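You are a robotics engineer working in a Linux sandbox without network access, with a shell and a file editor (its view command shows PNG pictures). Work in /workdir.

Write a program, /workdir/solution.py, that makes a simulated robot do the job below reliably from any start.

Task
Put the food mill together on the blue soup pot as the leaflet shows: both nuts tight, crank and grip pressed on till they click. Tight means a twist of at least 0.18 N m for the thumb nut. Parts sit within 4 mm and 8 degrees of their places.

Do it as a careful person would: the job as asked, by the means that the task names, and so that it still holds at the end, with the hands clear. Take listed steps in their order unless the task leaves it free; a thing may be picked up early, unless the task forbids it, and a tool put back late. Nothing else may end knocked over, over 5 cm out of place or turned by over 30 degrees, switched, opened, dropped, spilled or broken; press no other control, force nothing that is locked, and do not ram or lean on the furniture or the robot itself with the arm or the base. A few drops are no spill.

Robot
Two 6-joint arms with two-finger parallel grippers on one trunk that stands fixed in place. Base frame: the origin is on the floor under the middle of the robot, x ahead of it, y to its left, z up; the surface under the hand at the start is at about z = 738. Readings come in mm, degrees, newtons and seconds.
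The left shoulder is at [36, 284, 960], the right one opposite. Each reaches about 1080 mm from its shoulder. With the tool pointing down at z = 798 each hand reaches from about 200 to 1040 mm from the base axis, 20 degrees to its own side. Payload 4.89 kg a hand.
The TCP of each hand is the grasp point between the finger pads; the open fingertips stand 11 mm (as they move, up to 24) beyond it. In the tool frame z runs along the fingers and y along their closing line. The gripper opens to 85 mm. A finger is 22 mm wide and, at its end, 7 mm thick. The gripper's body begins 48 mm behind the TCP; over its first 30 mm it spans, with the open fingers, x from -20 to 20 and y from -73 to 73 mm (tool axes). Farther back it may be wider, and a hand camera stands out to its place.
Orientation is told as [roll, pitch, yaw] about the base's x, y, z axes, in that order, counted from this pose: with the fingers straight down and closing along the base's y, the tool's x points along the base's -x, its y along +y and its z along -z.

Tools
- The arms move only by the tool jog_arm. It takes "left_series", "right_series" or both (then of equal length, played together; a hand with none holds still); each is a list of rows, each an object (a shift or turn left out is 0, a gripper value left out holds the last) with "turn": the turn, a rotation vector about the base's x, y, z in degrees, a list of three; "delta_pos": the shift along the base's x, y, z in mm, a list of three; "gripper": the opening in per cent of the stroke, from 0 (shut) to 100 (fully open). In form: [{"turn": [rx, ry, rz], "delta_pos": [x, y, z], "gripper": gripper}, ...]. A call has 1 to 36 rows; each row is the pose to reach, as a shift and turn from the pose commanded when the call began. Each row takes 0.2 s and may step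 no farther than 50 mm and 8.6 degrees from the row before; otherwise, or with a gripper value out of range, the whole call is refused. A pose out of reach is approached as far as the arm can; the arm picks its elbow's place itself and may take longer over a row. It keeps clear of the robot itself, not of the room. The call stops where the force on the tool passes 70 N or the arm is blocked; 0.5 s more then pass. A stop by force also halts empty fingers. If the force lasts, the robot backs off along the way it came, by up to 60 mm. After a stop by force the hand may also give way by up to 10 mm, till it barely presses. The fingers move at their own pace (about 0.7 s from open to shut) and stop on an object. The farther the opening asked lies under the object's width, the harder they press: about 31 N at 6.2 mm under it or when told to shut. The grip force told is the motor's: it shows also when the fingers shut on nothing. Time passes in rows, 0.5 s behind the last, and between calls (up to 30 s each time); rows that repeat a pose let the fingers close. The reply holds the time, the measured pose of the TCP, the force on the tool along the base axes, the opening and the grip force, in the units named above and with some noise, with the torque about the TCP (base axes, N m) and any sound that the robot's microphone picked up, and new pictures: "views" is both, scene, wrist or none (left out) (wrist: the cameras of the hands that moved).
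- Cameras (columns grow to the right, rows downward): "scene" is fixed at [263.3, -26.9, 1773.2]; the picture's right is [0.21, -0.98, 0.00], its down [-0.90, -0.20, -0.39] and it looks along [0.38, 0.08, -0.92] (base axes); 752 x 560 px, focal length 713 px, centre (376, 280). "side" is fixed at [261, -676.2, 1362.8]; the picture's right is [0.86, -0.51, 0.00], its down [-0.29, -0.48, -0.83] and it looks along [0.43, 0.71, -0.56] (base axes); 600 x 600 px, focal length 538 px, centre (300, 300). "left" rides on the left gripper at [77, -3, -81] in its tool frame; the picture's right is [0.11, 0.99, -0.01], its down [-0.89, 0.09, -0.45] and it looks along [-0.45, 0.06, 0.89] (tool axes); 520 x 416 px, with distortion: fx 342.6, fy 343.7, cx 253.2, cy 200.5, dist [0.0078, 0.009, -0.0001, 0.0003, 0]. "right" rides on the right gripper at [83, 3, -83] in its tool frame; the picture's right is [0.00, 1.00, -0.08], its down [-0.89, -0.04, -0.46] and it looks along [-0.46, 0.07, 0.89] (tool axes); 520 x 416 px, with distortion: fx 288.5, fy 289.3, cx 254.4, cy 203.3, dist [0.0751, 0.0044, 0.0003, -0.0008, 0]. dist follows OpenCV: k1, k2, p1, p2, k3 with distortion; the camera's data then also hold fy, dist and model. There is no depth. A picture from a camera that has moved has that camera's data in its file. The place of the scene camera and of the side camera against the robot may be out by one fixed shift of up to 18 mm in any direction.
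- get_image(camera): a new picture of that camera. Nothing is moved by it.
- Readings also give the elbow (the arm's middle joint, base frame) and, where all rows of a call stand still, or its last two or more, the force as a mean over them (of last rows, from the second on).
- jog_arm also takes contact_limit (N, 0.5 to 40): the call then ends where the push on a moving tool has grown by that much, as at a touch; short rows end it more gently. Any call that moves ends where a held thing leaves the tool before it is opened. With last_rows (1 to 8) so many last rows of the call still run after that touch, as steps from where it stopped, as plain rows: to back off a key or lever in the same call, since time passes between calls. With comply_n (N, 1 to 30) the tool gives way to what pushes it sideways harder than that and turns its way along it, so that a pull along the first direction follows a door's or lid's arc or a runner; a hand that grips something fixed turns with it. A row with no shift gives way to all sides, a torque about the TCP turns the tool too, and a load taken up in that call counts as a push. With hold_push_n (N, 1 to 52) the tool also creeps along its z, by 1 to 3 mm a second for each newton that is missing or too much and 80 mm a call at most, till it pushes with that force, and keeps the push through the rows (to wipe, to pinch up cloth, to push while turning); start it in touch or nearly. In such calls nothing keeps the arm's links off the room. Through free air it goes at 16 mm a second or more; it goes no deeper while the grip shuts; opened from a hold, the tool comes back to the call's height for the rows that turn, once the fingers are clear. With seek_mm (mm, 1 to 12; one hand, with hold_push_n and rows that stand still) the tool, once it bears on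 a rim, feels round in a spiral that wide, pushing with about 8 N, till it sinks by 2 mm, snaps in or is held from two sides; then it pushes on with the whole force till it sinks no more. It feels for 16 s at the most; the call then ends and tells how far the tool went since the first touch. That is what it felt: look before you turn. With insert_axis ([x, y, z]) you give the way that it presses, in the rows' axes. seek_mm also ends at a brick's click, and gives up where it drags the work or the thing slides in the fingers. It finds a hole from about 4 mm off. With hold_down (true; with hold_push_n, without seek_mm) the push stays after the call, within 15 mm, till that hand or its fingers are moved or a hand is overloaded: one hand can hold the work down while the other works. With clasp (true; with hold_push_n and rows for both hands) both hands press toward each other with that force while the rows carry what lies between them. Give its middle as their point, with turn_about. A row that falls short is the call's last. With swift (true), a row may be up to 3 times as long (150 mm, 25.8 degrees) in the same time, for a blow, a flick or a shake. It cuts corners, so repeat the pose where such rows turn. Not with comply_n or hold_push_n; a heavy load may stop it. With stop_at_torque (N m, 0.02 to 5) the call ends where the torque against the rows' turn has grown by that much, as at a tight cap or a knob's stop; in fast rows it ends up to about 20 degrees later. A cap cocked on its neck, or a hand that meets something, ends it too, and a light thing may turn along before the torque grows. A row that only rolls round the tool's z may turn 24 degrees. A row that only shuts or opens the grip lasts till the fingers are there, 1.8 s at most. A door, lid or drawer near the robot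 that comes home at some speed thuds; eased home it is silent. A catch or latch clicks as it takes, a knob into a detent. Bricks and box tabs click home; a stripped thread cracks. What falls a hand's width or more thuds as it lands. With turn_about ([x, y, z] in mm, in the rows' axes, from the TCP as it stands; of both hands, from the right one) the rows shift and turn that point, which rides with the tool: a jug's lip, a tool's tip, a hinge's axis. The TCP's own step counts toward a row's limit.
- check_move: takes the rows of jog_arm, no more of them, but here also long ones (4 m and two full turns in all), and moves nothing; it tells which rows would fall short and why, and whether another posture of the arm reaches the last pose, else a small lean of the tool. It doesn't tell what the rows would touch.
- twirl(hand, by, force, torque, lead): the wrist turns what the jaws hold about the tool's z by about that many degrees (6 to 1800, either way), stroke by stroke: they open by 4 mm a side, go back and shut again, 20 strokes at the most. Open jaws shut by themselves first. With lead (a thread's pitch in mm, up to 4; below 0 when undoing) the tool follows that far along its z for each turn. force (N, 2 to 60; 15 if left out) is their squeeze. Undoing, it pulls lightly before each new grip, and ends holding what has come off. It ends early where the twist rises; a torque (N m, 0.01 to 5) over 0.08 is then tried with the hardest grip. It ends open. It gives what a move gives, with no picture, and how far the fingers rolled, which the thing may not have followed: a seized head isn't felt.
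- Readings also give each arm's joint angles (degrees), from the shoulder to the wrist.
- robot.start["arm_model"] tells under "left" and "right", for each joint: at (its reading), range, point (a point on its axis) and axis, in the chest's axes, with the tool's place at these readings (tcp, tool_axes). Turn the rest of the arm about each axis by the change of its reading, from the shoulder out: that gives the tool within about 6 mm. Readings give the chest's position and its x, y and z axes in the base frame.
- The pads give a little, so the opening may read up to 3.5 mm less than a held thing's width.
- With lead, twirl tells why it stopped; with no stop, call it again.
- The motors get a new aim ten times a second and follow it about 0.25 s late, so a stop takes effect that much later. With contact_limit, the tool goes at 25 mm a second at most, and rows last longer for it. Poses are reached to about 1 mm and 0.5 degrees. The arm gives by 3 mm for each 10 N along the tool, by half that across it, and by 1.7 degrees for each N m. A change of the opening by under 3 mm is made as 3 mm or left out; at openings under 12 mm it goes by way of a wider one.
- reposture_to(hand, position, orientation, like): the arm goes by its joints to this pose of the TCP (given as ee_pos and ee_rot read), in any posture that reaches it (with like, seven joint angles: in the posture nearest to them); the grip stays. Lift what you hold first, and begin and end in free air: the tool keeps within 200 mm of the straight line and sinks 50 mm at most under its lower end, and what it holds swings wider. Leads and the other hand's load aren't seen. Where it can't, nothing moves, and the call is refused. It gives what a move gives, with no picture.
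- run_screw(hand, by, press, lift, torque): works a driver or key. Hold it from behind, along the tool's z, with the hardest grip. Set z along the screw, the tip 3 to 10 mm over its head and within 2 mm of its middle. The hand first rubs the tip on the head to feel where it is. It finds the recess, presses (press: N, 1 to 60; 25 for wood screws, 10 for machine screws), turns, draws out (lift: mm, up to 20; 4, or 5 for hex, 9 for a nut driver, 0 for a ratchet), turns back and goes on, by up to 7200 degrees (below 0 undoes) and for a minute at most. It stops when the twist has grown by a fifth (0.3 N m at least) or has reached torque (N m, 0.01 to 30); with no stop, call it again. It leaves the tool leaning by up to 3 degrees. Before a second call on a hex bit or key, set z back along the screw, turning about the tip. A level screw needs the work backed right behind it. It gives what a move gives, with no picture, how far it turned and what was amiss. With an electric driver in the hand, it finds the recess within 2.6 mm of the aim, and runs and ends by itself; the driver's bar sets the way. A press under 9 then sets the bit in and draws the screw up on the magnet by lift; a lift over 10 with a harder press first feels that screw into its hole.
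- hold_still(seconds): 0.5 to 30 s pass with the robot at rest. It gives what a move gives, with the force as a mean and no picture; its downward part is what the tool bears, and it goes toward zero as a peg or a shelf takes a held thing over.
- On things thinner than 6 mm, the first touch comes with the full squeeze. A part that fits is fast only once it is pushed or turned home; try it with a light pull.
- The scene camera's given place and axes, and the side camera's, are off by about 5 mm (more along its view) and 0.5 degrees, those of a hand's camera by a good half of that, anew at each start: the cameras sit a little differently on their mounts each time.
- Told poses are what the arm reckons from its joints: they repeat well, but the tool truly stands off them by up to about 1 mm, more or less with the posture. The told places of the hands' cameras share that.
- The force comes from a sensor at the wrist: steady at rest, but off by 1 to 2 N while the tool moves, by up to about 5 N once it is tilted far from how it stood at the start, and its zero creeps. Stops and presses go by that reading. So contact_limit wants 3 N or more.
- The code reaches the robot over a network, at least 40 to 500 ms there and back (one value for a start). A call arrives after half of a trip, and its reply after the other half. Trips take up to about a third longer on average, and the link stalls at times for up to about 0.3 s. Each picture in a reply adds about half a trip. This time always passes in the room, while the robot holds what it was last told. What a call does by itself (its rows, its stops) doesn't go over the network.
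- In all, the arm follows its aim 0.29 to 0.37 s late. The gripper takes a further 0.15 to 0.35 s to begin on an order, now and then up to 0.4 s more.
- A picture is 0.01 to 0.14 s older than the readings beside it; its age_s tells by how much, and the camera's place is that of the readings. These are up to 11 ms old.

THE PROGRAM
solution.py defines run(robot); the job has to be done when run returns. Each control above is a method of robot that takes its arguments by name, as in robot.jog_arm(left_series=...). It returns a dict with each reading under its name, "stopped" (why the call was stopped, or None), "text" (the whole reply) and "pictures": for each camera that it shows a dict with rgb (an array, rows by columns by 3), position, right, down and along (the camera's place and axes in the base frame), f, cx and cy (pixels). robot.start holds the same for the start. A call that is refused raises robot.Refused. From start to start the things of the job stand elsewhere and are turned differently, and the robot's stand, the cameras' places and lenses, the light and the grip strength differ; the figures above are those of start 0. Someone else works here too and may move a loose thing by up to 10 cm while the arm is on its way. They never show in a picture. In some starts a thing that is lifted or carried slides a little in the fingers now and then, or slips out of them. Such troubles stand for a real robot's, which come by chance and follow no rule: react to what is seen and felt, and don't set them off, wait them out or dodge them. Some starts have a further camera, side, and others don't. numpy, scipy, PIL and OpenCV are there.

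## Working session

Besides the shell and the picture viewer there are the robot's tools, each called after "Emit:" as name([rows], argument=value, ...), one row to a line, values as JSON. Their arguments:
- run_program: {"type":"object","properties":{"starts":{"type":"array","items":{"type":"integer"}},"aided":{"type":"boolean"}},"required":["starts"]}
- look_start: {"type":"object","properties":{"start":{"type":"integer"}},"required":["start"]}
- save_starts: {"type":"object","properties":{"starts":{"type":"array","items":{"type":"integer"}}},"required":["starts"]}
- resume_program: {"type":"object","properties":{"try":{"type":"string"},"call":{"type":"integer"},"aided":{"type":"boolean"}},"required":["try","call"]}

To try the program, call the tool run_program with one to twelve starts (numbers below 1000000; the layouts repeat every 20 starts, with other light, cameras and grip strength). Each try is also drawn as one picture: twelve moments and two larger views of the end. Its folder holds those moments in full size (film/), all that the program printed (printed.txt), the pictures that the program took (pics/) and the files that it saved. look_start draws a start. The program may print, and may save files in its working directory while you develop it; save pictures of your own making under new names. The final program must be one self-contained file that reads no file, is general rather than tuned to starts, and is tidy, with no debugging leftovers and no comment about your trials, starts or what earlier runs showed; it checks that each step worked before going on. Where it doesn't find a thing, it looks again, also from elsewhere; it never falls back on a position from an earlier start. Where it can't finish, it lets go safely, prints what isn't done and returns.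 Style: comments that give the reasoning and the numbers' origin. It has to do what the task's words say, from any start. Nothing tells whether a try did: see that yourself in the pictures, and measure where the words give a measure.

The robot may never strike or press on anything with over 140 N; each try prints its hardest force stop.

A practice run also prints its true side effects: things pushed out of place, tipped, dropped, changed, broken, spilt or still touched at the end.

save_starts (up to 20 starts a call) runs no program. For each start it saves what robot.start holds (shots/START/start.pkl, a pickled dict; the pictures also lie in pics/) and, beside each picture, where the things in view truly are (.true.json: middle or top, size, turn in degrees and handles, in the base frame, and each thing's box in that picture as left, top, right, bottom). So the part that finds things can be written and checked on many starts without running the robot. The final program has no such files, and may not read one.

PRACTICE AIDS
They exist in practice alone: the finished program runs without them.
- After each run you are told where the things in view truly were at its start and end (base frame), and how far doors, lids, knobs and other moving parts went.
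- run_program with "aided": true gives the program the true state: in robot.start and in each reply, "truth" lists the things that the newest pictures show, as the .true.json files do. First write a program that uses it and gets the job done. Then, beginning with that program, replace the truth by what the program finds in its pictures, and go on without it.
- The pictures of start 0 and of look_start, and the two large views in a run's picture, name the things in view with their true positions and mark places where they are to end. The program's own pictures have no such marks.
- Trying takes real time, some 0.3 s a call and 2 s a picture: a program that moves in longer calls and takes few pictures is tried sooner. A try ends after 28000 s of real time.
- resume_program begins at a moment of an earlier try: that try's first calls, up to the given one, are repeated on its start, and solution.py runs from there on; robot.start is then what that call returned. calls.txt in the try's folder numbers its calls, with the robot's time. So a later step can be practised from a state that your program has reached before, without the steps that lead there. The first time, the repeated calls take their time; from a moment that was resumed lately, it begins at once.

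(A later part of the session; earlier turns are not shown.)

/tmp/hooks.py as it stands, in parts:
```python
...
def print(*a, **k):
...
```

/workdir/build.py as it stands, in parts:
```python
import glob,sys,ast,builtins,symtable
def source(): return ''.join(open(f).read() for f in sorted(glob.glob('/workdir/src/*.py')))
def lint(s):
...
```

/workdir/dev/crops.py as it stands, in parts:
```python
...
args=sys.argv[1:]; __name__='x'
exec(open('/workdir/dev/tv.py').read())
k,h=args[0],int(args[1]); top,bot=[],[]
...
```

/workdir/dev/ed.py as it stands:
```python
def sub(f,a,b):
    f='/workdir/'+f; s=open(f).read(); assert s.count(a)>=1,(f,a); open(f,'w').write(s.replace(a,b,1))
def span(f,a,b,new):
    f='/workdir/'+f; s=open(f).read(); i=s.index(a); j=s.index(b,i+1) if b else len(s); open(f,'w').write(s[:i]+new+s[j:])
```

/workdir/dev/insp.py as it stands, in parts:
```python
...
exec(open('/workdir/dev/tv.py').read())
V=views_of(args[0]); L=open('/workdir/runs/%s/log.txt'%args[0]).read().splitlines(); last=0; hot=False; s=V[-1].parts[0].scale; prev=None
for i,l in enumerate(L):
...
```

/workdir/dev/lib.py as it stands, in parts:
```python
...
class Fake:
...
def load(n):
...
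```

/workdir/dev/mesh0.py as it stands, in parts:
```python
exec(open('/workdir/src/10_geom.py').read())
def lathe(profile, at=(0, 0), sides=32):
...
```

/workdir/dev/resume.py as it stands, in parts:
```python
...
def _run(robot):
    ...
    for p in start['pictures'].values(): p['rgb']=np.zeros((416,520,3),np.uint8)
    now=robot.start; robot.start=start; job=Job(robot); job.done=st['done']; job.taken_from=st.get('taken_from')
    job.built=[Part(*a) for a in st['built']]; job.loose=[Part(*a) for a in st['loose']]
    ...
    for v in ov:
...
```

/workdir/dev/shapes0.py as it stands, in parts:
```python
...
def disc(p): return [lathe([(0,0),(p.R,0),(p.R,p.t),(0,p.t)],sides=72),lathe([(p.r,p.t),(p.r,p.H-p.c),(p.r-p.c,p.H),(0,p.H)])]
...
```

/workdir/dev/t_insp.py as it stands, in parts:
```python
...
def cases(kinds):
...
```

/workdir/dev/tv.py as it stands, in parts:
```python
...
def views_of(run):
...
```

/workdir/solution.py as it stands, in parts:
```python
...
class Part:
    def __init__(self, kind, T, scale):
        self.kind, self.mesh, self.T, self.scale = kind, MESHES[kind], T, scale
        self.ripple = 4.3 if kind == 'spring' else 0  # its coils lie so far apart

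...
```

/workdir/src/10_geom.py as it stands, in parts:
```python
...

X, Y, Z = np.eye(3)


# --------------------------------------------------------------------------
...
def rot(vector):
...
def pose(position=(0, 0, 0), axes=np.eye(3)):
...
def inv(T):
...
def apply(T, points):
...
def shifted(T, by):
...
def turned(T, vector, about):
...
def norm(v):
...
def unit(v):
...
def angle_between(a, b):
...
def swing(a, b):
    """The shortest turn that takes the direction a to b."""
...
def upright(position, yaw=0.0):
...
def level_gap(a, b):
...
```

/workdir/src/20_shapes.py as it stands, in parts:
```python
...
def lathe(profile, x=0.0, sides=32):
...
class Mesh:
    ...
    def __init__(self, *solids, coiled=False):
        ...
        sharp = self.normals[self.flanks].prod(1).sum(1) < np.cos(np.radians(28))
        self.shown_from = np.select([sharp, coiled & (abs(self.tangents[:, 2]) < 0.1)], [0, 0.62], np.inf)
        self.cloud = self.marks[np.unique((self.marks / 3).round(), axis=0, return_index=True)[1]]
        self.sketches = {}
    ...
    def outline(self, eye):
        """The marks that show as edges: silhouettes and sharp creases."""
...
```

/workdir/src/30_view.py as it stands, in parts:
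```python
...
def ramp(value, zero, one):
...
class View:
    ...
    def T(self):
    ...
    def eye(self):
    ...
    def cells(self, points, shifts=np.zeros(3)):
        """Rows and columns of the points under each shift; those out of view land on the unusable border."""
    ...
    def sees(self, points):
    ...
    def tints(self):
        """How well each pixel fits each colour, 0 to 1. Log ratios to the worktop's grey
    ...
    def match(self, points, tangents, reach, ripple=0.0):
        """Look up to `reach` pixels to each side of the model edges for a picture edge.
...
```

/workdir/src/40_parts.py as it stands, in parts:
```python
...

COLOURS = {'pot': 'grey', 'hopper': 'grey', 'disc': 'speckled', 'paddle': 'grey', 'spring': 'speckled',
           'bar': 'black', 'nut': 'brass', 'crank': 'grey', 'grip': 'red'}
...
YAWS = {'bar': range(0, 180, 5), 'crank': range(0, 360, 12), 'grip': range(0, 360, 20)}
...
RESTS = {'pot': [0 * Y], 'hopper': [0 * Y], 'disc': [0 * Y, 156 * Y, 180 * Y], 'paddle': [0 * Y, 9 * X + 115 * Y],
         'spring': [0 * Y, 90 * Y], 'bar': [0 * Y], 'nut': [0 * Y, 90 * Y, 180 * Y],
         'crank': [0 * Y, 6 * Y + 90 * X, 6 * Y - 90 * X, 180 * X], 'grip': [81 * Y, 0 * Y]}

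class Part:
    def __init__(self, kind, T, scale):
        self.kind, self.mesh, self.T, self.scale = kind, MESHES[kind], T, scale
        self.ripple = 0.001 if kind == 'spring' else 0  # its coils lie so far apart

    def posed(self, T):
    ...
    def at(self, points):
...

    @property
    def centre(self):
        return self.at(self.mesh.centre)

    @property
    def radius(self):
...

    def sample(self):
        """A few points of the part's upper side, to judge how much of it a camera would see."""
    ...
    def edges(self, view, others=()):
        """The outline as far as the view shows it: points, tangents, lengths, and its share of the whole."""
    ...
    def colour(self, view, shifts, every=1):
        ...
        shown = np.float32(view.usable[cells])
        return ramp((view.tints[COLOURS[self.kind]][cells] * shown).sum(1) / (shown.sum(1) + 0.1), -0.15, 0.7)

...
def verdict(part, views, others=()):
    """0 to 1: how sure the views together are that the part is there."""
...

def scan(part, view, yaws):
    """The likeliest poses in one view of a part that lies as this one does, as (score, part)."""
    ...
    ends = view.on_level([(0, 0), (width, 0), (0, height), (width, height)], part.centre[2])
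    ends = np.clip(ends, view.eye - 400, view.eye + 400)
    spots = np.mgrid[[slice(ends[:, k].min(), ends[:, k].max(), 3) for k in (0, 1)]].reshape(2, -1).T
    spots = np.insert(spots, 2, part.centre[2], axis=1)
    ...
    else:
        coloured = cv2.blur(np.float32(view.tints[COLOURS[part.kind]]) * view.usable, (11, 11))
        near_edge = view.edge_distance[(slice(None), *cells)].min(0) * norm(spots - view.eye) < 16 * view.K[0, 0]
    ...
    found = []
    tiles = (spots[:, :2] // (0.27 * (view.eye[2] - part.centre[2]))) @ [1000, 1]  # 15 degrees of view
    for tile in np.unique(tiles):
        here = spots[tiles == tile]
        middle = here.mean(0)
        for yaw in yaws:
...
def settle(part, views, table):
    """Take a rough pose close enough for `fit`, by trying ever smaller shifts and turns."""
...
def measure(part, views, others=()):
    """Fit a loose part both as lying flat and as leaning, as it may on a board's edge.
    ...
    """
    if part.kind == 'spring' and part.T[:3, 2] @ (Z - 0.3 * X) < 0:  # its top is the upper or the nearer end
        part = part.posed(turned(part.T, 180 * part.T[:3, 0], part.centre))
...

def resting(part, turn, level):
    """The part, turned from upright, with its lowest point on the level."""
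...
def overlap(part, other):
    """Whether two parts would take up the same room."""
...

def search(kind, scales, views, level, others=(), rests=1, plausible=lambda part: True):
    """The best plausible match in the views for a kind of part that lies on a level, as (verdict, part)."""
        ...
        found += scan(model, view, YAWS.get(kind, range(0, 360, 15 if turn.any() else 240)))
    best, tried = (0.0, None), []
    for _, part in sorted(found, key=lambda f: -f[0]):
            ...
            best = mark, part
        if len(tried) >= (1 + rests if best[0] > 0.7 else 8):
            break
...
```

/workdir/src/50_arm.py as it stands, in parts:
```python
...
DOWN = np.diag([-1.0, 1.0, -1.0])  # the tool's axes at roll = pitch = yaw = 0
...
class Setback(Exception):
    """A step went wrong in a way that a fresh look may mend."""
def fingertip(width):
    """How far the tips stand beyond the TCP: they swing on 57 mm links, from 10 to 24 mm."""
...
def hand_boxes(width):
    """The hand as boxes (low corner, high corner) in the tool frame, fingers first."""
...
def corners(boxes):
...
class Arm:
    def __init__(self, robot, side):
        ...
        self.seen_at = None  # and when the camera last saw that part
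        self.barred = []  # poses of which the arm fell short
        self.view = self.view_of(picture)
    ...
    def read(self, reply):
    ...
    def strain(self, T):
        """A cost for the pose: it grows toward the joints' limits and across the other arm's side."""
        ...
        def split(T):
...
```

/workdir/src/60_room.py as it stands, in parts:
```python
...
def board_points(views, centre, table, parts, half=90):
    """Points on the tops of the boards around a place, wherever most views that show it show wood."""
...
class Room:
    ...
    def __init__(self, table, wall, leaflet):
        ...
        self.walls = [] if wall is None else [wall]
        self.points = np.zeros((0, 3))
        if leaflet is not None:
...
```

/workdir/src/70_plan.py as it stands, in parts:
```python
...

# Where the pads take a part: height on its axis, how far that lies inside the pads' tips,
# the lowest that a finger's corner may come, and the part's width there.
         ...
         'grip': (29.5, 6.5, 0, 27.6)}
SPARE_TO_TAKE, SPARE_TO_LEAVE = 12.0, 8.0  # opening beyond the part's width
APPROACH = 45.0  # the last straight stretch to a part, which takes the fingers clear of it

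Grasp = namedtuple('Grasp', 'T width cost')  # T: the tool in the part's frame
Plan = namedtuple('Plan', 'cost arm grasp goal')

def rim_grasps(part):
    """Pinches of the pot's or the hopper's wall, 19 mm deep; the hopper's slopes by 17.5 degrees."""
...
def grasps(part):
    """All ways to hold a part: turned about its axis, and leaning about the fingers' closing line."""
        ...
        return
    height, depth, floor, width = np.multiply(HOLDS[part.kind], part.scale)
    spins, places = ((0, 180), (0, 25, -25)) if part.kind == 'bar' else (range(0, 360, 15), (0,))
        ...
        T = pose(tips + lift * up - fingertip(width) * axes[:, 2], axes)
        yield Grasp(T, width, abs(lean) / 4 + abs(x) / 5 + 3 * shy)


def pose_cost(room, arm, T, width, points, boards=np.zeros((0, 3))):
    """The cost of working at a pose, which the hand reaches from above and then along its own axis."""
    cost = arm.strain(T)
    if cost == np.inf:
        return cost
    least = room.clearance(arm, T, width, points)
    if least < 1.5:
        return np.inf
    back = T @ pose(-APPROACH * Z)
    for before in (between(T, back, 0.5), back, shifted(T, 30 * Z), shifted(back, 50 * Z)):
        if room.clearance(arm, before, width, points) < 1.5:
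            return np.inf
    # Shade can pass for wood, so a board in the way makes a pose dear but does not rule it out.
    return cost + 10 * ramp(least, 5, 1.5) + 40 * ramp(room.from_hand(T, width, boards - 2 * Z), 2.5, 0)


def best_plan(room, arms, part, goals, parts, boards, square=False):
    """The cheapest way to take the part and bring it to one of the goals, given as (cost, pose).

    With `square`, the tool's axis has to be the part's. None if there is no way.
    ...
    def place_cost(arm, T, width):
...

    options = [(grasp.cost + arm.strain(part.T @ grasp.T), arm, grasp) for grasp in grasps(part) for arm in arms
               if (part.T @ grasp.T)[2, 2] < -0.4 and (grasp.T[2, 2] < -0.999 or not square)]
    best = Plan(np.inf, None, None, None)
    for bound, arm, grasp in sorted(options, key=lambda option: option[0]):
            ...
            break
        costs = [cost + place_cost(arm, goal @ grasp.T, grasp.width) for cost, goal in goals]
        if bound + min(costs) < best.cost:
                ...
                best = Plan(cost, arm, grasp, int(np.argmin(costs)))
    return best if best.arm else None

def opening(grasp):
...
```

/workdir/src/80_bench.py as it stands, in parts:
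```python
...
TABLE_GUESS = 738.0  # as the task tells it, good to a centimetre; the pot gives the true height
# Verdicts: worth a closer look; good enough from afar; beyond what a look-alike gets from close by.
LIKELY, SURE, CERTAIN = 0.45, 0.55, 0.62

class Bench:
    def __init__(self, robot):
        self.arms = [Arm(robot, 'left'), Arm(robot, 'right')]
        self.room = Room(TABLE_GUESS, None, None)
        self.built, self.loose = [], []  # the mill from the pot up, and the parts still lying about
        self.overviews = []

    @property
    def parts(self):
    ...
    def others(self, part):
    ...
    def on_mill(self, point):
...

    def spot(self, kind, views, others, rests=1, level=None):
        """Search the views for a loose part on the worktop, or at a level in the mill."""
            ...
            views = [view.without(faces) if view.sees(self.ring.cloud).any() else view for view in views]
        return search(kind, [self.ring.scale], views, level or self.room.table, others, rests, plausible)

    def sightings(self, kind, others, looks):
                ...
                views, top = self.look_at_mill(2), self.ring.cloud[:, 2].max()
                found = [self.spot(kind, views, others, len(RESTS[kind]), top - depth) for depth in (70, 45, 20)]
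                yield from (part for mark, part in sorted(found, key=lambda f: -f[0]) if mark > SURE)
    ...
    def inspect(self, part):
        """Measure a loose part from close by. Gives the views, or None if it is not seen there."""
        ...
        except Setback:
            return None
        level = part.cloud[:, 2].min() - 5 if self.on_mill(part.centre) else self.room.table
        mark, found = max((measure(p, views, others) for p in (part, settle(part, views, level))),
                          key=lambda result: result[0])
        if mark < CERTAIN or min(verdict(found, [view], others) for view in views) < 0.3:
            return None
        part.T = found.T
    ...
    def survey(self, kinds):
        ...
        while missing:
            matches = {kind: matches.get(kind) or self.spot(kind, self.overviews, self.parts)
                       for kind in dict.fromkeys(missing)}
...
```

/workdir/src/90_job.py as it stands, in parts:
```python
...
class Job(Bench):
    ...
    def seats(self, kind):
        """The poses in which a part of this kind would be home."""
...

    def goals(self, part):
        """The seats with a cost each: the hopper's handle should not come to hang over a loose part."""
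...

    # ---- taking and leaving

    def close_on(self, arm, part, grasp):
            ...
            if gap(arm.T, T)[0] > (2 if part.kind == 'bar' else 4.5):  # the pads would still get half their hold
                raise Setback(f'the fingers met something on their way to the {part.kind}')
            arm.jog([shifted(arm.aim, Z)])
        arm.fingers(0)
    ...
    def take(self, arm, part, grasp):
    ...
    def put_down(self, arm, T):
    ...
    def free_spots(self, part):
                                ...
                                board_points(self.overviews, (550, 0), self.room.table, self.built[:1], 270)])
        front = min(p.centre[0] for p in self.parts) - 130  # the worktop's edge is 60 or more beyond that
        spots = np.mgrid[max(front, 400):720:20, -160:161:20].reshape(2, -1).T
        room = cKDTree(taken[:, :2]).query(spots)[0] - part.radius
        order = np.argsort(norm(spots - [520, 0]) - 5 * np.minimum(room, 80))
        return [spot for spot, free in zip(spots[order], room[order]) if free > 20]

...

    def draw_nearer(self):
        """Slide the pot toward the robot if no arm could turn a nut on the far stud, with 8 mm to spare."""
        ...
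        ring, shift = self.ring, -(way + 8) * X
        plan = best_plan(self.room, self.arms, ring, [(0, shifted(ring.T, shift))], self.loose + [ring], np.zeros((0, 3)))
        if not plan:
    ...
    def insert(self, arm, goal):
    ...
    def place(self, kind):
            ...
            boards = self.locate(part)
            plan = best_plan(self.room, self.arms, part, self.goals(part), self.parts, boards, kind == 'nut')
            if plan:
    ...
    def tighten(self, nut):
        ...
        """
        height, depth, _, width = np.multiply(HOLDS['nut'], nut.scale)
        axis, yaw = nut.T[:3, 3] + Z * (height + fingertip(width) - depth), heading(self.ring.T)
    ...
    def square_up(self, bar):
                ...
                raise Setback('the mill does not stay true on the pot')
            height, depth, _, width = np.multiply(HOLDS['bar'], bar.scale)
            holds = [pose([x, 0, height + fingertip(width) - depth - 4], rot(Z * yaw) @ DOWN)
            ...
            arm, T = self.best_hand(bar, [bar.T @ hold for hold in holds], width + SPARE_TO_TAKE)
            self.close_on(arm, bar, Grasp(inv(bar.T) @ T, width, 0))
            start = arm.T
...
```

View /tmp/v.png

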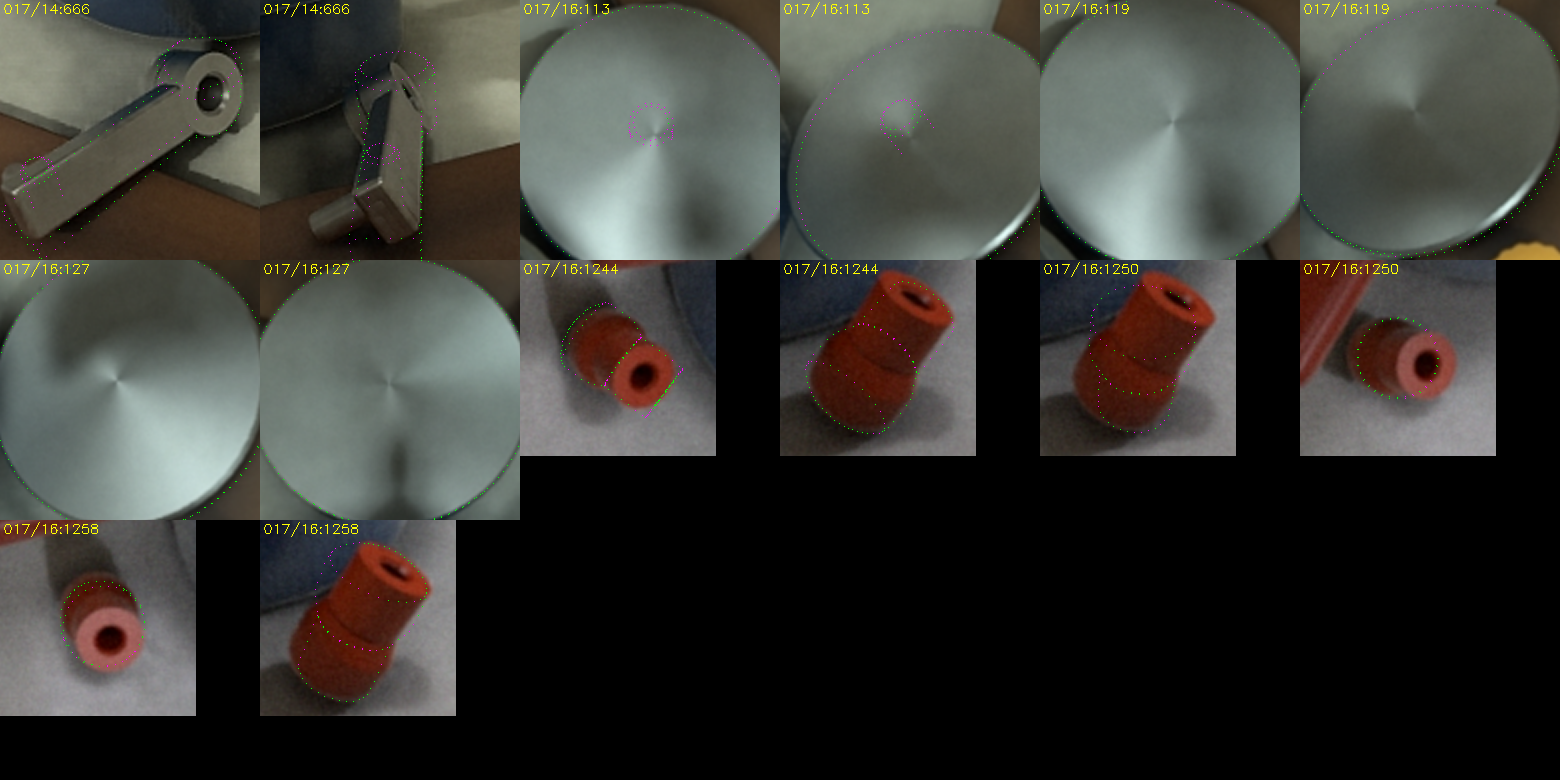

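```bash
cd /workdir && cat > /tmp/e.py <<'EOF'
exec(open('/workdir/dev/ed.py').read())
f='src/20_shapes.py'
sub(f,"        self.shown_from = np.select([sharp, coiled & (abs(self.tangents[:, 2]) < 0.1)], [0, 0.62], np.inf)\n",
"""        rings = abs(np.cross(self.tangents, self.normals[self.flanks[:, 0]])[:, 2]) > 0.9
        self.shown_from = np.select([sharp, rings & coiled], [0, 0.62], np.inf)
""")
f='src/40_parts.py'
sub(f,"self.ripple = 0.001 if","self.ripple = 4.3 if")
sub(f,"        return ramp((view.tints[COLOURS[self.kind]][cells]","        return ramp((view.tints[self.tint][cells]")
sub(f,"view.tints[COLOURS[part.kind]]","view.tints[part.tint]")
sub(f,"    def sample(self):","""    @property
    def tint(self):
        return 'grey' if self.kind == 'disc' and self.T[2, 2] < 0 else COLOURS[self.kind]  # it is plain beneath

    def sample(self):""")
sub(f,"def scan(part, view, yaws):","def scan(part, view, yaws, near):")
sub(f,"    ends = np.clip(ends, view.eye - 400, view.eye + 400)\n","""    ends = np.clip(ends, view.eye - 400, view.eye + 400) if near is None else near + [[-45], [45]]
""")
sub(f,"    for tile in np.unique(tiles):\n        here = spots[tiles == tile]\n","    for here in [spots[tiles == tile] for tile in np.unique(tiles)]:\n")
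sub(f,"(spots[:, :2] // (0.27 * (view.eye[2] - part.centre[2])))","((spots - ends.min(0))[:, :2] // max(0.27 * (view.eye - part.centre)[2], 45))")
sub(f,"tiles = ((spots - ends.min(0))[:, :2] // max(0.27 * (view.eye - part.centre)[2], 45)) @ [1000, 1]  # 15 degrees of view","""size = max(0.27 * (view.eye - part.centre)[2], 45)  # one sketch serves for 15 degrees of view
    tiles = ((spots - ends.min(0)) // size) @ [1000, 1, 0]""")
span(f,"def search(","    best, tried =",'''def attitudes(kind):
    """Turns from upright, some 35 degrees apart, for a part that may lie in any way."""
    turns = [0 * Y, 180 * Y]
    for tilt, count in ((30, 5), (60, 9), (90, 12), (120, 9), (150, 5)):
        turns += [tilt * rot(Z * 360 * k / count)[1] for k in range(count if kind in ('crank', 'bar') else 1)]
    return turns


def search(kind, scales, views, level, others=(), turns=(0 * Y,), plausible=lambda part: True, near=None):
    """The best plausible match in the views for a kind of part that lies on a level, as (verdict, part)."""
    found = []
    for scale, turn, view in itertools.product(scales, turns, views):
        model = resting(Part(kind, np.eye(4), scale), turn, level + 6)
        found += scan(model, view, YAWS.get(kind, range(0, 360, 15 if norm(turn) % 180 else 240)), near)
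''')
sub(f,"(1 + rests if best[0] > 0.7 else 8)","(min(1 + len(turns), 6) if best[0] > 0.7 else 8)")
f='src/80_bench.py'
sub(f,"def spot(self, kind, views, others, rests=1, level=None):","def spot(self, kind, views, others, rests=None, level=None):")
sub(f,"others, rests, plausible)","others, RESTS[kind][:rests], plausible)")
sub(f,"others, len(RESTS[kind]), top - depth)","others, level=top - depth)")
sub(f,"self.spot(kind, self.overviews, self.parts)","self.spot(kind, self.overviews, self.parts, 1)")
span(f,"        mark, found = max((measure(p, views","        if mark < CERTAIN","""        fits = [measure(p, views, others) for p in (part, settle(part, views, level))]
        mark, found = max(fits, key=lambda result: result[0])
        if mark < CERTAIN + 0.08 or abs(found.tilt - norm(RESTS[part.kind][0])) > 15:
            fits.append(search(part.kind, [part.scale], views, level, others, attitudes(part.kind),
                               lambda p: not any(overlap(p, o) for o in self.loose if o is not part), part.centre))
            mark, found = max(fits, key=lambda result: result[0])
""")
EOF
python3 /tmp/e.py; (python3 dev/t_insp.py spring  paddle bar > /tmp/a.txt &  python3 dev/t_insp.py disc grip crank; wait; cat /tmp/a.txt)
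cat > /tmp/t.py <<'EOF'
__name__='x'
exec(open('/workdir/dev/t_insp.py').read())
for c,job,p,V in cases(['nut']):
    if not c['truth']: continue
    job.inspect(p); o=job.others(p)
    if 30<p.tilt<150: continue
    if p.tilt>90: p.T=turned(p.T,180*X,p.at([0,0,9.5]))
    m,q=measure(p.posed(turned(p.T,180*X,p.at([0,0,9.5]))),V,o)
    def ring(r,z):
        a=np.arange(24)*np.pi/12; P=p.at(np.c_[r*np.cos(a),r*np.sin(a),0*a+z]); t=np.c_[-np.sin(a),np.cos(a),0*a]@p.T[:3,:3].T
        return np.mean([np.sqrt(w)*(1-d**2/8) for v in V for _,d,w in [v.match(P,t,2)]])
    print('%d:%.2f/%.2f c%.2f h%.2f/%.2f'%(c['truth']['tilt'],verdict(p,V,o),m,ring(8,19),ring(3.1,15),ring(3.1,19)),end=' | ')
EOF
python3 /tmp/t.py
```

```text
crank false 1 : 0.57
crank odd 8 : 0.37 (017/13:600 [-37  -6   6] t4/90) 0.40 (017/13:586 [-34  -7   6] t6/90) 0.40 (017/14:666 [ 6 -2  7] t0/119) 0.70
crank usual 9 : 0.67 0.72 0.72 0.73
disc odd 3 : 0.00 (017/16:113 [ 2  0 11] t0/180) 0.80 0.86
disc usual 17 : 0.78 0.81 0.82 0.83
grip odd 3 : 0.68 0.70 0.75
grip usual 8 : 0.70 0.70 0.77 0.78
78 s
bar odd 1 : 0.85
bar usual 12 : 0.84 0.84 0.85 0.86
paddle usual 20 : 0.63 (015/19:158 [-2  0  0] t7/8) 0.66 (017/13:147 [0 0 2] t7/8) 0.72 0.72
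spring false 30 : 0.82 017/14:217 0.82 017/14:211 0.81 017/14:223 0.53
spring odd 16 : 0.63 (017/14:301 [ 1 -1 -1] t90/90) 0.65 (017/14:293 [ 1  0 -1] t90/90) 0.67 0.67 0.67 (017/16:233 [  0   1 -10] t90/90)
spring usual 12 : 0.73 0.76 0.83 0.83
114 s
0:0.89/0.60 c0.10 h0.97/0.28 | 0:0.88/0.58 c0.14 h0.96/0.56 | 0:0.88/0.63 c0.20 h0.92/0.33 | 0:0.82/0.53 c0.17 h0.92/0.58 | 0:0.88/0.56 c0.14 h0.97/0.48 | 0:0.86/0.61 c0.24 h0.92/0.34 | 0:0.90/0.59 c0.14 h0.98/0.41 | 0:0.87/0.58 c0.13 h0.98/0.36 | 0:0.85/0.61 c0.22 h0.91/0.29 | 0:0.83/0.59 c0.23 h0.95/0.60 | 0:0.90/0.63 c0.19 h0.98/0.52 | 0:0.84/0.59 c0.25 h0.92/0.61 | 0:0.90/0.59 c0.10 h0.98/0.39 | 0:0.88/0.58 c0.13 h0.98/0.44 | 0:0.85/0.59 c0.18 h0.88/0.30 | 0:0.86/0.57 c0.06 h0.98/0.57 | 0:0.87/0.59 c0.12 h0.93/0.75 | 0:0.90/0.63 c0.13 h0.98/0.58 | 0:0.82/0.58 c0.20 h0.82/0.53 | 0:0.75/0.55 c0.22 h0.84/0.36 | 0:0.86/0.57 c0.10 h0.98/0.44 | 180:0.83/0.79 c0.60 h0.42/0.67 | 0:0.92/0.58 c0.05 h0.97/0.49 | 180:0.84/0.74 c0.48 h0.60/0.79 | 0:0.88/0.63 c0.15 h0.97/0.27 | 180:0.88/0.79 c0.59 h0.74/0.68 | 0:0.90/0.61 c0.19 h0.96/0.36 | 0:0.90/0.59 c0.14 h0.98/0.28 | 0:0.85/0.56 c0.15 h0.93/0.54 | 180:0.89/0.80 c0.58 h0.79/0.88 | 0:0.89/0.58 c0.09 h0.98/0.43 | 180:0.85/0.78 c0.56 h0.62/0.77 | 
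```

```bash
cd /workdir && cat > /tmp/t.py <<'EOF'
__name__='x'
exec(open('/workdir/dev/t_insp.py').read())
_m=measure
def measure(p,V,o=()):
    r=_m(p,V,o); print('   %.2f'%r[0],r[1].centre,'t%.0f'%r[1].tilt,end=';'); return r
for c,job,p,V in cases(['017/14:666','017/16:113','017/13:586','017/16:233']):
    print(c['name'],p.centre,c['truth']['centre'],job.room.table); job.inspect(p); print()
EOF
python3 /tmp/t.py
```

```text
017/13:586 [ 682. -181.  761.] [717.0, -172.0, 754.0] 744.1779920168583
   0.36 [ 681. -181.  761.] t9;   0.40 [ 683. -179.  760.] t6;   0.41 [ 674. -164.  782.] t90;   0.49 [ 684. -176.  764.] t96;   0.72 [ 717. -173.  754.] t90;   0.46 [ 649. -168.  768.] t90;   0.28 [ 668. -166.  790.] t90;   0.46 [ 644. -168.  760.] t99;
017/14:666 [762.  -6. 759.] [761.0, -14.0, 753.0] 738.1079171730863
   0.23 [763.  -6. 759.] t11;   0.40 [767. -16. 760.] t0;   0.38 [770. -23. 759.] t160;   0.75 [762. -14. 754.] t119;   0.37 [722. -18. 760.] t151;   0.27 [727. -24. 763.] t150;   0.35 [745.  32. 756.] t0;   0.43 [769. -15. 760.] t28;
017/16:113 [ 752. -124.  755.] [750.0, -124.0, 744.0] 734.9008637723487
   0.25 [ 750. -124.  760.] t0;   0.28 [ 752. -125.  760.] t3;   0.81 [ 751. -125.  743.] t176;   0.63 [ 750. -124.  744.] t175;   0.40 [711. -78. 788.] t105;   0.81 [ 751. -125.  743.] t176;   0.26 [722. -77. 788.] t86;   0.29 [ 706. -105.  785.] t94;
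017/16:233 [704. 330. 758.] [710.0, 331.0, 753.0] 734.9008637723487
   0.36 [705. 330. 758.] t0;   0.62 [710. 333. 742.] t90;   0.59 [710. 334. 750.] t90;   0.58 [710. 334. 748.] t90;   0.58 [711. 334. 745.] t90;   0.61 [710. 335. 750.] t90;   0.60 [709. 332. 748.] t90;   0.47 [709. 329. 751.] t0;   0.67 [710. 332. 743.] t90;   0.60 [710. 335. 750.] t90;
```

```bash
cd /workdir && cat > /tmp/t.py <<'EOF'
__name__='x'
exec(open('/workdir/dev/tv.py').read()); import re
np.set_printoptions(precision=2)
def stats(v,p):
    c=v.cells(p.at([(r*np.cos(a),r*np.sin(a),2.7) for r in (18,26,34) for a in range(20)])); ok=v.usable[c]>0
    r,g,b=np.log((cv2.blur(np.float32(v.rgb),(3,3))+4)/v.arm.white).transpose(2,0,1); busy=cv2.blur(np.hypot(*(norm(s) for s in v.slopes)),(5,5))/v.grain
    return 'rb%.2f g%.1f busy%.1f t%.2f'%(*[np.median(x[c][ok]) for x in (r-b,g,busy)],v.tints['speckled'][c][ok].mean())
for run in ['015_start%d'%n for n in (1,2,3,7,10,11,12,19)]+['017_start%d'%n for n in (13,14,15,16)]:
    V=views_of(run); L=open('/workdir/runs/%s/log.txt'%run).read(); out=[]
    for k in ('hopper','disc'):
        n=int(re.findall(r'CONFIRM #(\d+) .* %s'%k,L)[-1]); vs=[v for v in V if v.call>n][:2]; h=[p for p in vs[0].parts if p.kind=='hopper'][0]
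        d=Part('disc',h.T@pose(3*Z),h.scale)
        def peg(v):
            P,t,l,_=d.edges(v,[h]); m=level_gap(P,d.centre)<20; _,o,w=v.match(P[m],t[m],2); return np.average(np.sqrt(w)*(1-o**2/8),weights=l[m])
        out+=[stats(vs[0],d)+' peg%.2f'%np.mean([peg(v) for v in vs])]
    print(run[9:],*out,sep=' | ')
EOF
python3 /tmp/t.py
```

```text
1 | rb0.08 g-0.7 busy3.3 t0.57 peg0.08 | rb-0.05 g-0.5 busy11.8 t1.00 peg0.62
2 | rb0.08 g-0.6 busy2.1 t0.40 peg0.13 | rb-0.05 g-0.5 busy23.5 t1.00 peg0.47
3 | rb0.09 g-0.5 busy2.4 t0.42 peg0.15 | rb-0.06 g-0.4 busy14.0 t1.00 peg0.64
7 | rb0.06 g-0.7 busy3.5 t0.64 peg0.09 | rb-0.00 g-0.7 busy26.0 t1.00 peg0.73
10 | rb0.06 g-0.3 busy2.4 t0.41 peg0.07 | rb-0.02 g-0.8 busy13.3 t1.00 peg0.57
11 | rb0.03 g-0.7 busy3.1 t0.53 peg0.13 | rb-0.02 g-0.4 busy14.9 t0.99 peg0.42
12 | rb0.04 g-0.1 busy2.8 t0.45 peg0.06 | rb-0.03 g-0.5 busy15.6 t1.00 peg0.58
19 | rb0.10 g-0.1 busy2.9 t0.45 peg0.05 | rb0.03 g-0.6 busy17.6 t0.99 peg0.67
13 | rb0.16 g-1.4 busy1.9 t0.23 peg0.17 | rb-0.03 g-0.8 busy25.8 t1.00 peg0.58
14 | rb0.23 g-1.4 busy2.0 t0.22 peg0.12 | rb-0.03 g-0.8 busy6.3 t0.98 peg0.55
15 | rb0.27 g-1.2 busy2.0 t0.23 peg0.05 | rb0.02 g-0.9 busy12.5 t1.00 peg0.44
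16 | rb0.08 g-0.6 busy2.8 t0.49 peg0.05 | rb0.09 g-0.8 busy3.8 t0.66 peg0.11
```

```bash
cd /workdir && cat > /tmp/e.py <<'EOF'
exec(open('/workdir/dev/ed.py').read())
f='src/40_parts.py'
sub(f,"\n\nclass Part:","""
# Verdicts: worth a closer look; good enough from afar; more than a look-alike gets from close by; no better to be had.
LIKELY, SURE, CERTAIN, PLAIN = 0.45, 0.55, 0.61, 0.7


class Part:""")
sub(f,"best[0] > 0.7","best[0] > PLAIN")
sub(f,"def resting(",'''def right_way_up(nut, views, others):
    """Tell which face of a flat-lying nut is up.

    Its wheel fits either way. With the collar up the model has a third more outline, and
    faint at that: it keeps 0.9 of the other's verdict where the collar is, 0.7 where not.
    """
    flipped = nut.posed(turned(nut.T, 180 * nut.T[:3, 0], nut.at([0, 0, 9.5])))
    up, down = (measure(p, views, others) for p in sorted((nut, flipped), key=lambda p: p.tilt))
    return down[1] if down[0] > 0.8 * up[0] else up[1]


def pierced(disc, views):
    """Only its holes tell the disc in the hopper from the hopper's bare ledge, which has the same outline."""
    points = disc.at(lathe([(20, 2.7)])[0])
    return np.concatenate([[0]] + [v.tints['speckled'][v.cells(points)][v.sees(points)] for v in views]).mean() > 0.8


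def resting(''')
f='src/80_bench.py'
span(f,"# Verdicts:","\n\nclass Bench","")
sub(f,"mark < CERTAIN + 0.08","mark < PLAIN")
sub(f,"""            return None
        part.T = found.T
        return views
""","""            return None
        if part.kind == 'disc' and self.on_mill(found.centre) and not pierced(found, views):
            return None
        part.T = (right_way_up(found, views, others) if part.kind == 'nut' and abs(found.T[2, 2]) > 0.8 else found).T
        return views
""")
f='src/70_plan.py'
span(f,"# Where the pads","SPARE_TO_TAKE,","""# Where the pads take a part: height on its axis, how far that lies inside the pads' tips, the lowest
# that a finger's corner may come, the part's width there, and the heights between which it has that width.
Hold = namedtuple('Hold', 'height depth floor width low high')
HOLDS = {'disc': (13, 7, 5, 14, 3, 19), 'paddle': (73, 12, 30, 10, 26, 85), 'spring': (16, 8, 3, 17.6, 0, 27),
         'bar': (5.5, 4, 1.5, 26, 0, 10), 'nut': (9.5, 6, 2.5, 26.5, 4, 15), 'crank': (10, 7, 2, 24, 0, 17.3),
         'grip': (29.5, 6.5, 0, 27.6, 24.5, 33.5)}
""")
sub(f,"'T width cost')  # T: the tool in the part's frame","'T width cost lean', defaults=(0, 0))  # T: the tool in the part's frame")
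sub(f,"def rim_grasps(","""def hold_on(part):
    return Hold(*np.multiply(HOLDS[part.kind], part.scale))


def rim_grasps(""")
span(f,"    height, depth, floor, width =","\n\ndef pose_cost","""    hold, spins, offsets = hold_on(part), range(0, 360, 15), [0 * X]
    up, floor = Z, hold.floor
    if part.kind == 'bar':
        spins, offsets = (0, 180), [0 * X, 25 * X, -25 * X]
    if part.tilt > 30:  # then it is what the part lies on that the fingers have to stay above
        up = part.T[2, :3]
        floor = (part.mesh.cloud @ up).min() * part.scale + 1.5
        if part.kind == 'crank':  # on its side, only the hub's top stands clear of its arm
            offsets += [14 * Z]
    leans = [lean for lean in range(-170, 181, 10) if abs(lean) <= max(50, part.tilt + 40)]
    waist = np.arange(hold.low + 0.5, hold.high)[:, None] * Z
    for spin, offset, lean, shy in itertools.product(spins, offsets, leans, (0, 2.5)):
        axes = rot(Z * spin) @ rot(Y * lean) @ DOWN
        tips = offset + Z * hold.height + (hold.depth - shy) * axes[:, 2]
        tips += up * max(floor - tips @ up + 11 * abs(axes[:, 0] @ up), 0)
        across, _, beyond = ((waist + offset * X - tips) @ axes).T
        if np.sum((abs(across) < 11) & (beyond < 0)) >= 4:  # mm of it between the pads
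            yield Grasp(pose(tips - fingertip(hold.width) * axes[:, 2], axes), hold.width,
                        abs(lean) / 4 + norm(offset) / 5 + 3 * shy, lean)
""")
sub(f,"""one of the goals, given as (cost, pose).
""","""a goal; `goals` gives them for a grasp, as (cost, pose).
""")
span(f,"        costs = [cost + place_cost","    return best if","""        to_take = grasp.cost + pose_cost(room, arm, part.T @ grasp.T, opening(grasp), with_part, boards)
        for index, (cost, goal) in enumerate(goals(grasp) if to_take < best.cost else []):
            if to_take + cost < best.cost:
                cost += to_take + place_cost(arm, goal @ grasp.T, grasp.width)
                best = Plan(cost, arm, grasp, index) if cost < best.cost else best
""")
f='src/90_job.py'
span(f,"    def goals(self","    # ---- taking",'''    def plan_for_seat(self, part, boards):
        """The best way to bring a part home. The hopper's handle should not come to hang over a loose part."""
        def cost(T):
            handle = part.posed(T).at([0, -125, 0])
            return sum(15 * ramp(level_gap(p.centre, handle), 110, 50) for p in self.loose if p is not part)
        goals = [(cost(T) if part.kind == 'hopper' else 0, T) for T in self.seats(part.kind)]
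        return best_plan(self.room, self.arms, part, lambda _: goals, self.parts, boards, part.kind == 'nut')

''')
sub(f,"""hold
                raise Setback(f'the fingers met""","""hold
                arm.barred.append(T)
                raise Setback(f'the fingers met""")
span(f,"        return [spot for spot, free in zip","    def draw_nearer",'''        spots = np.insert(spots[order][room[order] > 20], 2, self.room.table, axis=1)
        return [s for s in spots if all(arm.strain(pose(s + 30 * Z, DOWN)) < np.inf for arm in self.arms)]

    def relay(self, part, boards):
        """No one grasp brings the part to its seat: set it down in the open, for either hand to take anew.

        It is turned as near to upright as the hand can lean; a flat part tips the rest of the way.
        """
        def goals(grasp):
            for most in (60, 45, 30, 0):
                short = resting(part, grasp.T[:3, 1] * (np.clip(grasp.lean, -most, most) - grasp.lean), 0)
                for yaw in range(0, 360, 30):
                    yield 1.5 * short.tilt, upright(spot, yaw) @ shifted(short.T, short.centre * [-1, -1, 0])

        for spot in self.free_spots(part)[:40:20]:
            plan = best_plan(self.room, self.arms, part, goals, self.parts, boards)
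            if plan:
                self.take(plan.arm, part, plan.grasp)
                return self.put_down(plan.arm, list(goals(plan.grasp))[plan.goal][1])
        raise Setback(f'no hand can get at the {part.kind}')

''')
sub(f,"""ring, [(0, shifted(ring.T, shift))], self.loose + [ring], np.zeros((0, 3)))""","""ring, lambda _: [(0, shifted(ring.T, shift))], self.loose + [ring])""")
sub('src/70_plan.py',"parts, boards, square=False","parts, boards=NO_POINTS, square=False")
sub('src/70_plan.py',"boards=np.zeros((0, 3))","boards=NO_POINTS")
sub('src/60_room.py',"self.points = np.zeros((0, 3))","self.points = NO_POINTS")
sub('src/10_geom.py',"X, Y, Z = np.eye(3)\n","X, Y, Z = np.eye(3)\nNO_POINTS = np.zeros((0, 3))\n")
span(f,"            plan = best_plan(self.room, self.arms, part, self.goals(part)","        else:","""            plan = self.plan_for_seat(part, boards)
            if plan:
                break
            self.relay(part, boards)
""")
sub(f,"height, depth, _, width = np.multiply(HOLDS['nut'], nut.scale)","height, depth, _, width, *_ = hold_on(nut)")
sub(f,"height, depth, _, width = np.multiply(HOLDS['bar'], bar.scale)","height, depth, _, width, *_ = hold_on(bar)")
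sub(f,"@ T, width, 0))","@ T, width))")
sub('src/50_arm.py',"# poses of which the arm fell short","# poses that the hand failed to get to")
sub('src/40_parts.py',"if part.kind == 'spring' and part.T[:3, 2] @ (Z - 0.3 * X) < 0:  # its top is the upper or the nearer end","if part.kind in ('spring', 'bar') and part.T[:3, 2] @ (Z - 0.3 * X) < 0:  # either end may be the top")
EOF
python3 /tmp/e.py; python3 build.py
cat > dev/t_relay.py <<'EOF'
"""python3 dev/t_relay.py case... : inspect, then plan seat / relay"""
__name__='x'
exec(open('/workdir/dev/t_insp.py').read())
for c,job,p,V in cases(args):
    if not c['truth'] or (c['name'] not in args and abs(c['truth']['tilt']-norm(RESTS[p.kind][0]))<20): continue
    st=pickle.load(open('/workdir/shots/%d/start.pkl'%(int(c['name'].split('/')[1].split(':')[0])%20),'rb')); job.arms=[Arm(Fake(st),s) for s in('left','right')]; job.overviews=[]
    if not job.inspect(p): print(c['name'],p.kind,'not seen'); continue
    b=board_points(V,p.centre,job.room.table,job.parts); t=time.time(); pl=job.plan_for_seat(p,b); out=[]
    job.take=lambda arm,part,g: out.append('%s lean %d pick %.0f'%(arm.side,g.lean,angle_between((part.T@g.T)[:3,2],-Z))); job.put_down=lambda arm,T: out.append('-> t%.0f %s'%(p.posed(T).tilt,T[:2,3]))
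    if not pl:
        try: job.relay(p,b)
        except Setback as e: out.append('NONE')
    print(c['name'],p.kind,p.centre,'t%.0f'%p.tilt,pl and 'direct %.0f lean %d'%(pl.cost,pl.grasp.lean) or '',*out,'%.0fs'%(time.time()-t))
EOF
python3 dev/t_relay.py nut grip disc 017/15:326 017/13:237 015/7:223 > /tmp/a.txt & python3 dev/t_relay.py crank; wait; cat /tmp/a.txt
```

```text
long [1732]
1909 lines
017/13:586 crank [ 717. -173.  754.] t90  NONE 3s
017/13:592 crank [ 717. -173.  754.] t90  NONE 3s
017/13:600 crank [ 717. -172.  754.] t90  NONE 2s
017/14:666 crank [762. -14. 754.] t119  NONE 2s
017/14:672 crank [761. -14. 753.] t119  NONE 2s
017/14:684 crank [761. -14. 753.] t118  NONE 2s
015/11:227 nut [ 631. -249.  750.] t52  right lean 20 pick 32 -> t0 [521.   0.] 0s
015/7:223 spring [664. 270. 762.] t90  left lean 60 pick 30 -> t0 [515.   0.] 3s
017/13:237 spring [692. 189. 765.] t90 direct 48 lean 50 2s
017/13:410 nut [479.  40. 752.] t180  left lean -120 pick 60 -> t90 [474.  44.] 6s
017/13:498 nut [ 601. -329.  761.] t180  right lean 140 pick 40 -> t80 [484.  44.] 6s
017/14:468 nut [460. -51. 745.] t180  right lean -120 pick 60 -> t90 [514.  -4.] 8s
017/15:326 spring [362. 413. 748.] t90  NONE 0s
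017/16:113 disc [ 751. -125.  743.] t176  NONE 1s
017/16:119 disc [ 750. -124.  744.] t180  NONE 6s
017/16:127 disc [ 750. -125.  743.] t176  NONE 2s
017/16:993 nut [ 686. -220.  754.] t180  right lean -120 pick 60 -> t90 [487. -23.] 7s
017/16:1079 nut [ 641. -213.  753.] t180  right lean -120 pick 60 -> t90 [487.  -3.] 7s
017/16:1244 grip [604.  15. 754.] t150  NONE 3s
017/16:1250 grip [604.  15. 754.] t150  NONE 3s
017/16:1258 grip [604.  15. 754.] t149  NONE 3s
```

```bash
cd /workdir && cat > /tmp/e.py <<'EOF'
exec(open('/workdir/dev/ed.py').read())
f='src/80_bench.py'
sub(f,"""        part.T = (right_way_up(found, views, others) if part.kind == 'nut' and abs(found.T[2, 2]) > 0.8 else found).T
""","""        if part.kind == 'nut' and abs(found.T[2, 2]) > 0.8:
            found = right_way_up(found, views, others)
        part.T = shifted(found.T, Z * max(self.room.table - found.bottom, 0))
""")
sub('src/40_parts.py',"    @property\n    def tilt(","""    @property
    def bottom(self):
        return self.cloud[:, 2].min()

    @property
    def top(self):
        return self.cloud[:, 2].max()

    @property
    def tilt(""")
import re,glob
for g in glob.glob('/workdir/src/*.py'):
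    s=open(g).read(); s=re.sub(r'(?<!self)\.cloud\[:, 2\]\.min\(\)','.bottom',s); s=re.sub(r'(?<!self)\.cloud\[:, 2\]\.max\(\)','.top',s); open(g,'w').write(s)
f='src/70_plan.py'
sub(f,"'T width cost lean', defaults=(0, 0))","'T width cost', defaults=[0])")
sub(f,"3 * shy, lean)\n",'''3 * shy)


def makeshift_grasps(part):
    """Pinches from any side, the narrowest first. They only serve to fetch a part out of a corner."""
    cloud = part.cloud
    middle = part.at([0, 0, 10]) if part.kind == 'crank' else cloud.mean(0)
    for yaw, lean, roll in itertools.product(range(0, 360, 15), (0, 25, 45, 60, -25), (0, 20, -20)):
        axes = rot(Z * yaw) @ rot(X * roll) @ rot(Y * lean) @ DOWN
        tips = middle + 7 * axes[:, 2]
        tips[2] = max(tips[2], part.bottom + 1.5 + abs(axes[2, :2]) @ (11, 25))
        across, along, beyond = ((cloud - tips) @ axes).T
        along = along[(abs(across) < 11) & (beyond < 0)]
        if len(along) > 20 and np.ptp(along) < 45 and (middle - tips) @ axes[:, 2] < 0:
            tips += axes[:, 1] * (along.min() + along.max()) / 2
            T = pose(tips - fingertip(np.ptp(along)) * axes[:, 2], axes)
            yield Grasp(inv(part.T) @ T, np.ptp(along), 4 * np.ptp(along) + abs(roll))
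''')
f='src/90_job.py'
span(f,"        def goals(grasp):","        raise Setback(f'no hand can get at the {part.kind}')\n\n    def draw_nearer",'''        def goals(grasp):
            lean = swing(grasp.T[:3, 2], -Z)
            for most in (60, 45, 30, 0):
                short = resting(part, unit(lean) * max(norm(lean) - most, 0), 0)
                fall = max(1.5 - apply(short.T @ grasp.T, corners(hand_boxes(grasp.width)))[..., 2].min(), 0)
                T = shifted(short.T, [*-short.centre[:2], fall])
                yield from ((1.5 * short.tilt + 3 * fall, upright(spot, yaw) @ T) for yaw in range(0, 360, 30))

        for ways, spot in itertools.product((grasps, makeshift_grasps), self.free_spots(part)[:40:20]):
            plan = best_plan(self.room, self.arms, part, ways(part), goals, self.parts, boards)
            if plan:
                self.take(plan.arm, part, plan.grasp)
                return self.put_down(plan.arm, list(goals(plan.grasp))[plan.goal][1])
''')
sub(f,"""        return best_plan(self.room, self.arms, part, lambda _: goals, self.parts, boards, part.kind == 'nut')""",
"""        ways = [g for g in grasps(part) if part.kind != 'nut' or g.T[2, 2] < -0.999]  # a nut turns about the tool's axis
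        return best_plan(self.room, self.arms, part, ways, lambda _: goals, self.parts, boards)""")
sub(f,"ring, lambda _: [(0, shifted(ring.T, shift))], self.loose + [ring])","ring, grasps(ring), lambda _: [(0, shifted(ring.T, shift))],\n                         self.loose + [ring])")
sub(f,"        front = min(p.centre[0] for p in self.parts) - 130  # the worktop's edge is 60 or more beyond that\n","")
sub(f,"max(front, 400)","self.front")
sub('src/80_bench.py',"        self.overviews = []\n","        self.overviews = []\n        self.front = None  # up to where the worktop surely reaches toward the robot\n")
open('/workdir/src/80_bench.py','a').write("        self.front = max(min(part.centre[0] for part in self.parts) - 130, 400)\n")
f='src/70_plan.py'
sub(f,"part, goals, parts, boards=NO_POINTS, square=False","part, ways, goals, parts, boards=NO_POINTS")
span(f,'    """The cheapest way',"    with_part",'''    """The cheapest of the ways to take the part and bring it to a goal, or None if none will do.

    `goals` gives the choice for a grasp, as (cost, pose) each.
    """
''')
span(f,"    options = [(grasp.cost","    best = Plan(np.inf","""    options = [(grasp.cost + arm.strain(part.T @ grasp.T), arm, grasp) for grasp in ways for arm in arms
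               if (part.T @ grasp.T)[2, 2] < -0.4]
""")
EOF
python3 /tmp/e.py; python3 build.py; sed -i "s/arm.side,g.lean,/arm.side,angle_between(g.T[:3,2],-Z),/; s/pl.grasp.lean/angle_between(pl.grasp.T[:3,2],-Z)/; s/job.overviews=\[\]/job.overviews=[]; job.front=440/; s/'%s lean %d pick %.0f'%(/'w%.0f %s lean %d pick %.0f'%(g.width,/" dev/t_relay.py; sed -i "s/job.done=st\['done'\];/job.done=st['done']; job.front=440;/" dev/resume.py
python3 dev/t_relay.py 017/13:410 017/13:498 017/16:993 017/16:1244 017/16:113 017/15:326  > /tmp/a.txt & python3 dev/t_relay.py 017/13:586 017/13:592 017/14:666 017/14:672; wait; cat /tmp/a.txt
```

```text
UNDEFINED {'self'}
long [1566, 1763]
1940 lines
017/13:586 crank [ 717. -173.  754.] t90  NONE 4s
017/13:592 crank [ 717. -173.  755.] t90  NONE 4s
017/14:666 crank [762. -14. 754.] t119  NONE 4s
017/14:672 crank [761. -14. 753.] t119  NONE 3s
017/13:410 nut [479.  40. 752.] t180  w26 left lean 119 pick 60 -> t90 [474.  44.] 6s
017/13:498 nut [ 601. -329.  761.] t180  w26 right lean 140 pick 40 -> t80 [486.  44.] 5s
017/15:326 spring [362. 413. 750.] t90  w21 left lean 133 pick 45 -> t73 [527. -10.] 1s
017/16:113 disc [ 751. -125.  745.] t176  NONE 5s
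017/16:993 nut [ 686. -220.  754.] t180  w25 right lean 119 pick 60 -> t90 [474.  -3.] 6s
017/16:1244 grip [604.  15. 754.] t150  w32 left lean 153 pick 48 -> t154 [479.   8.] 4s
```

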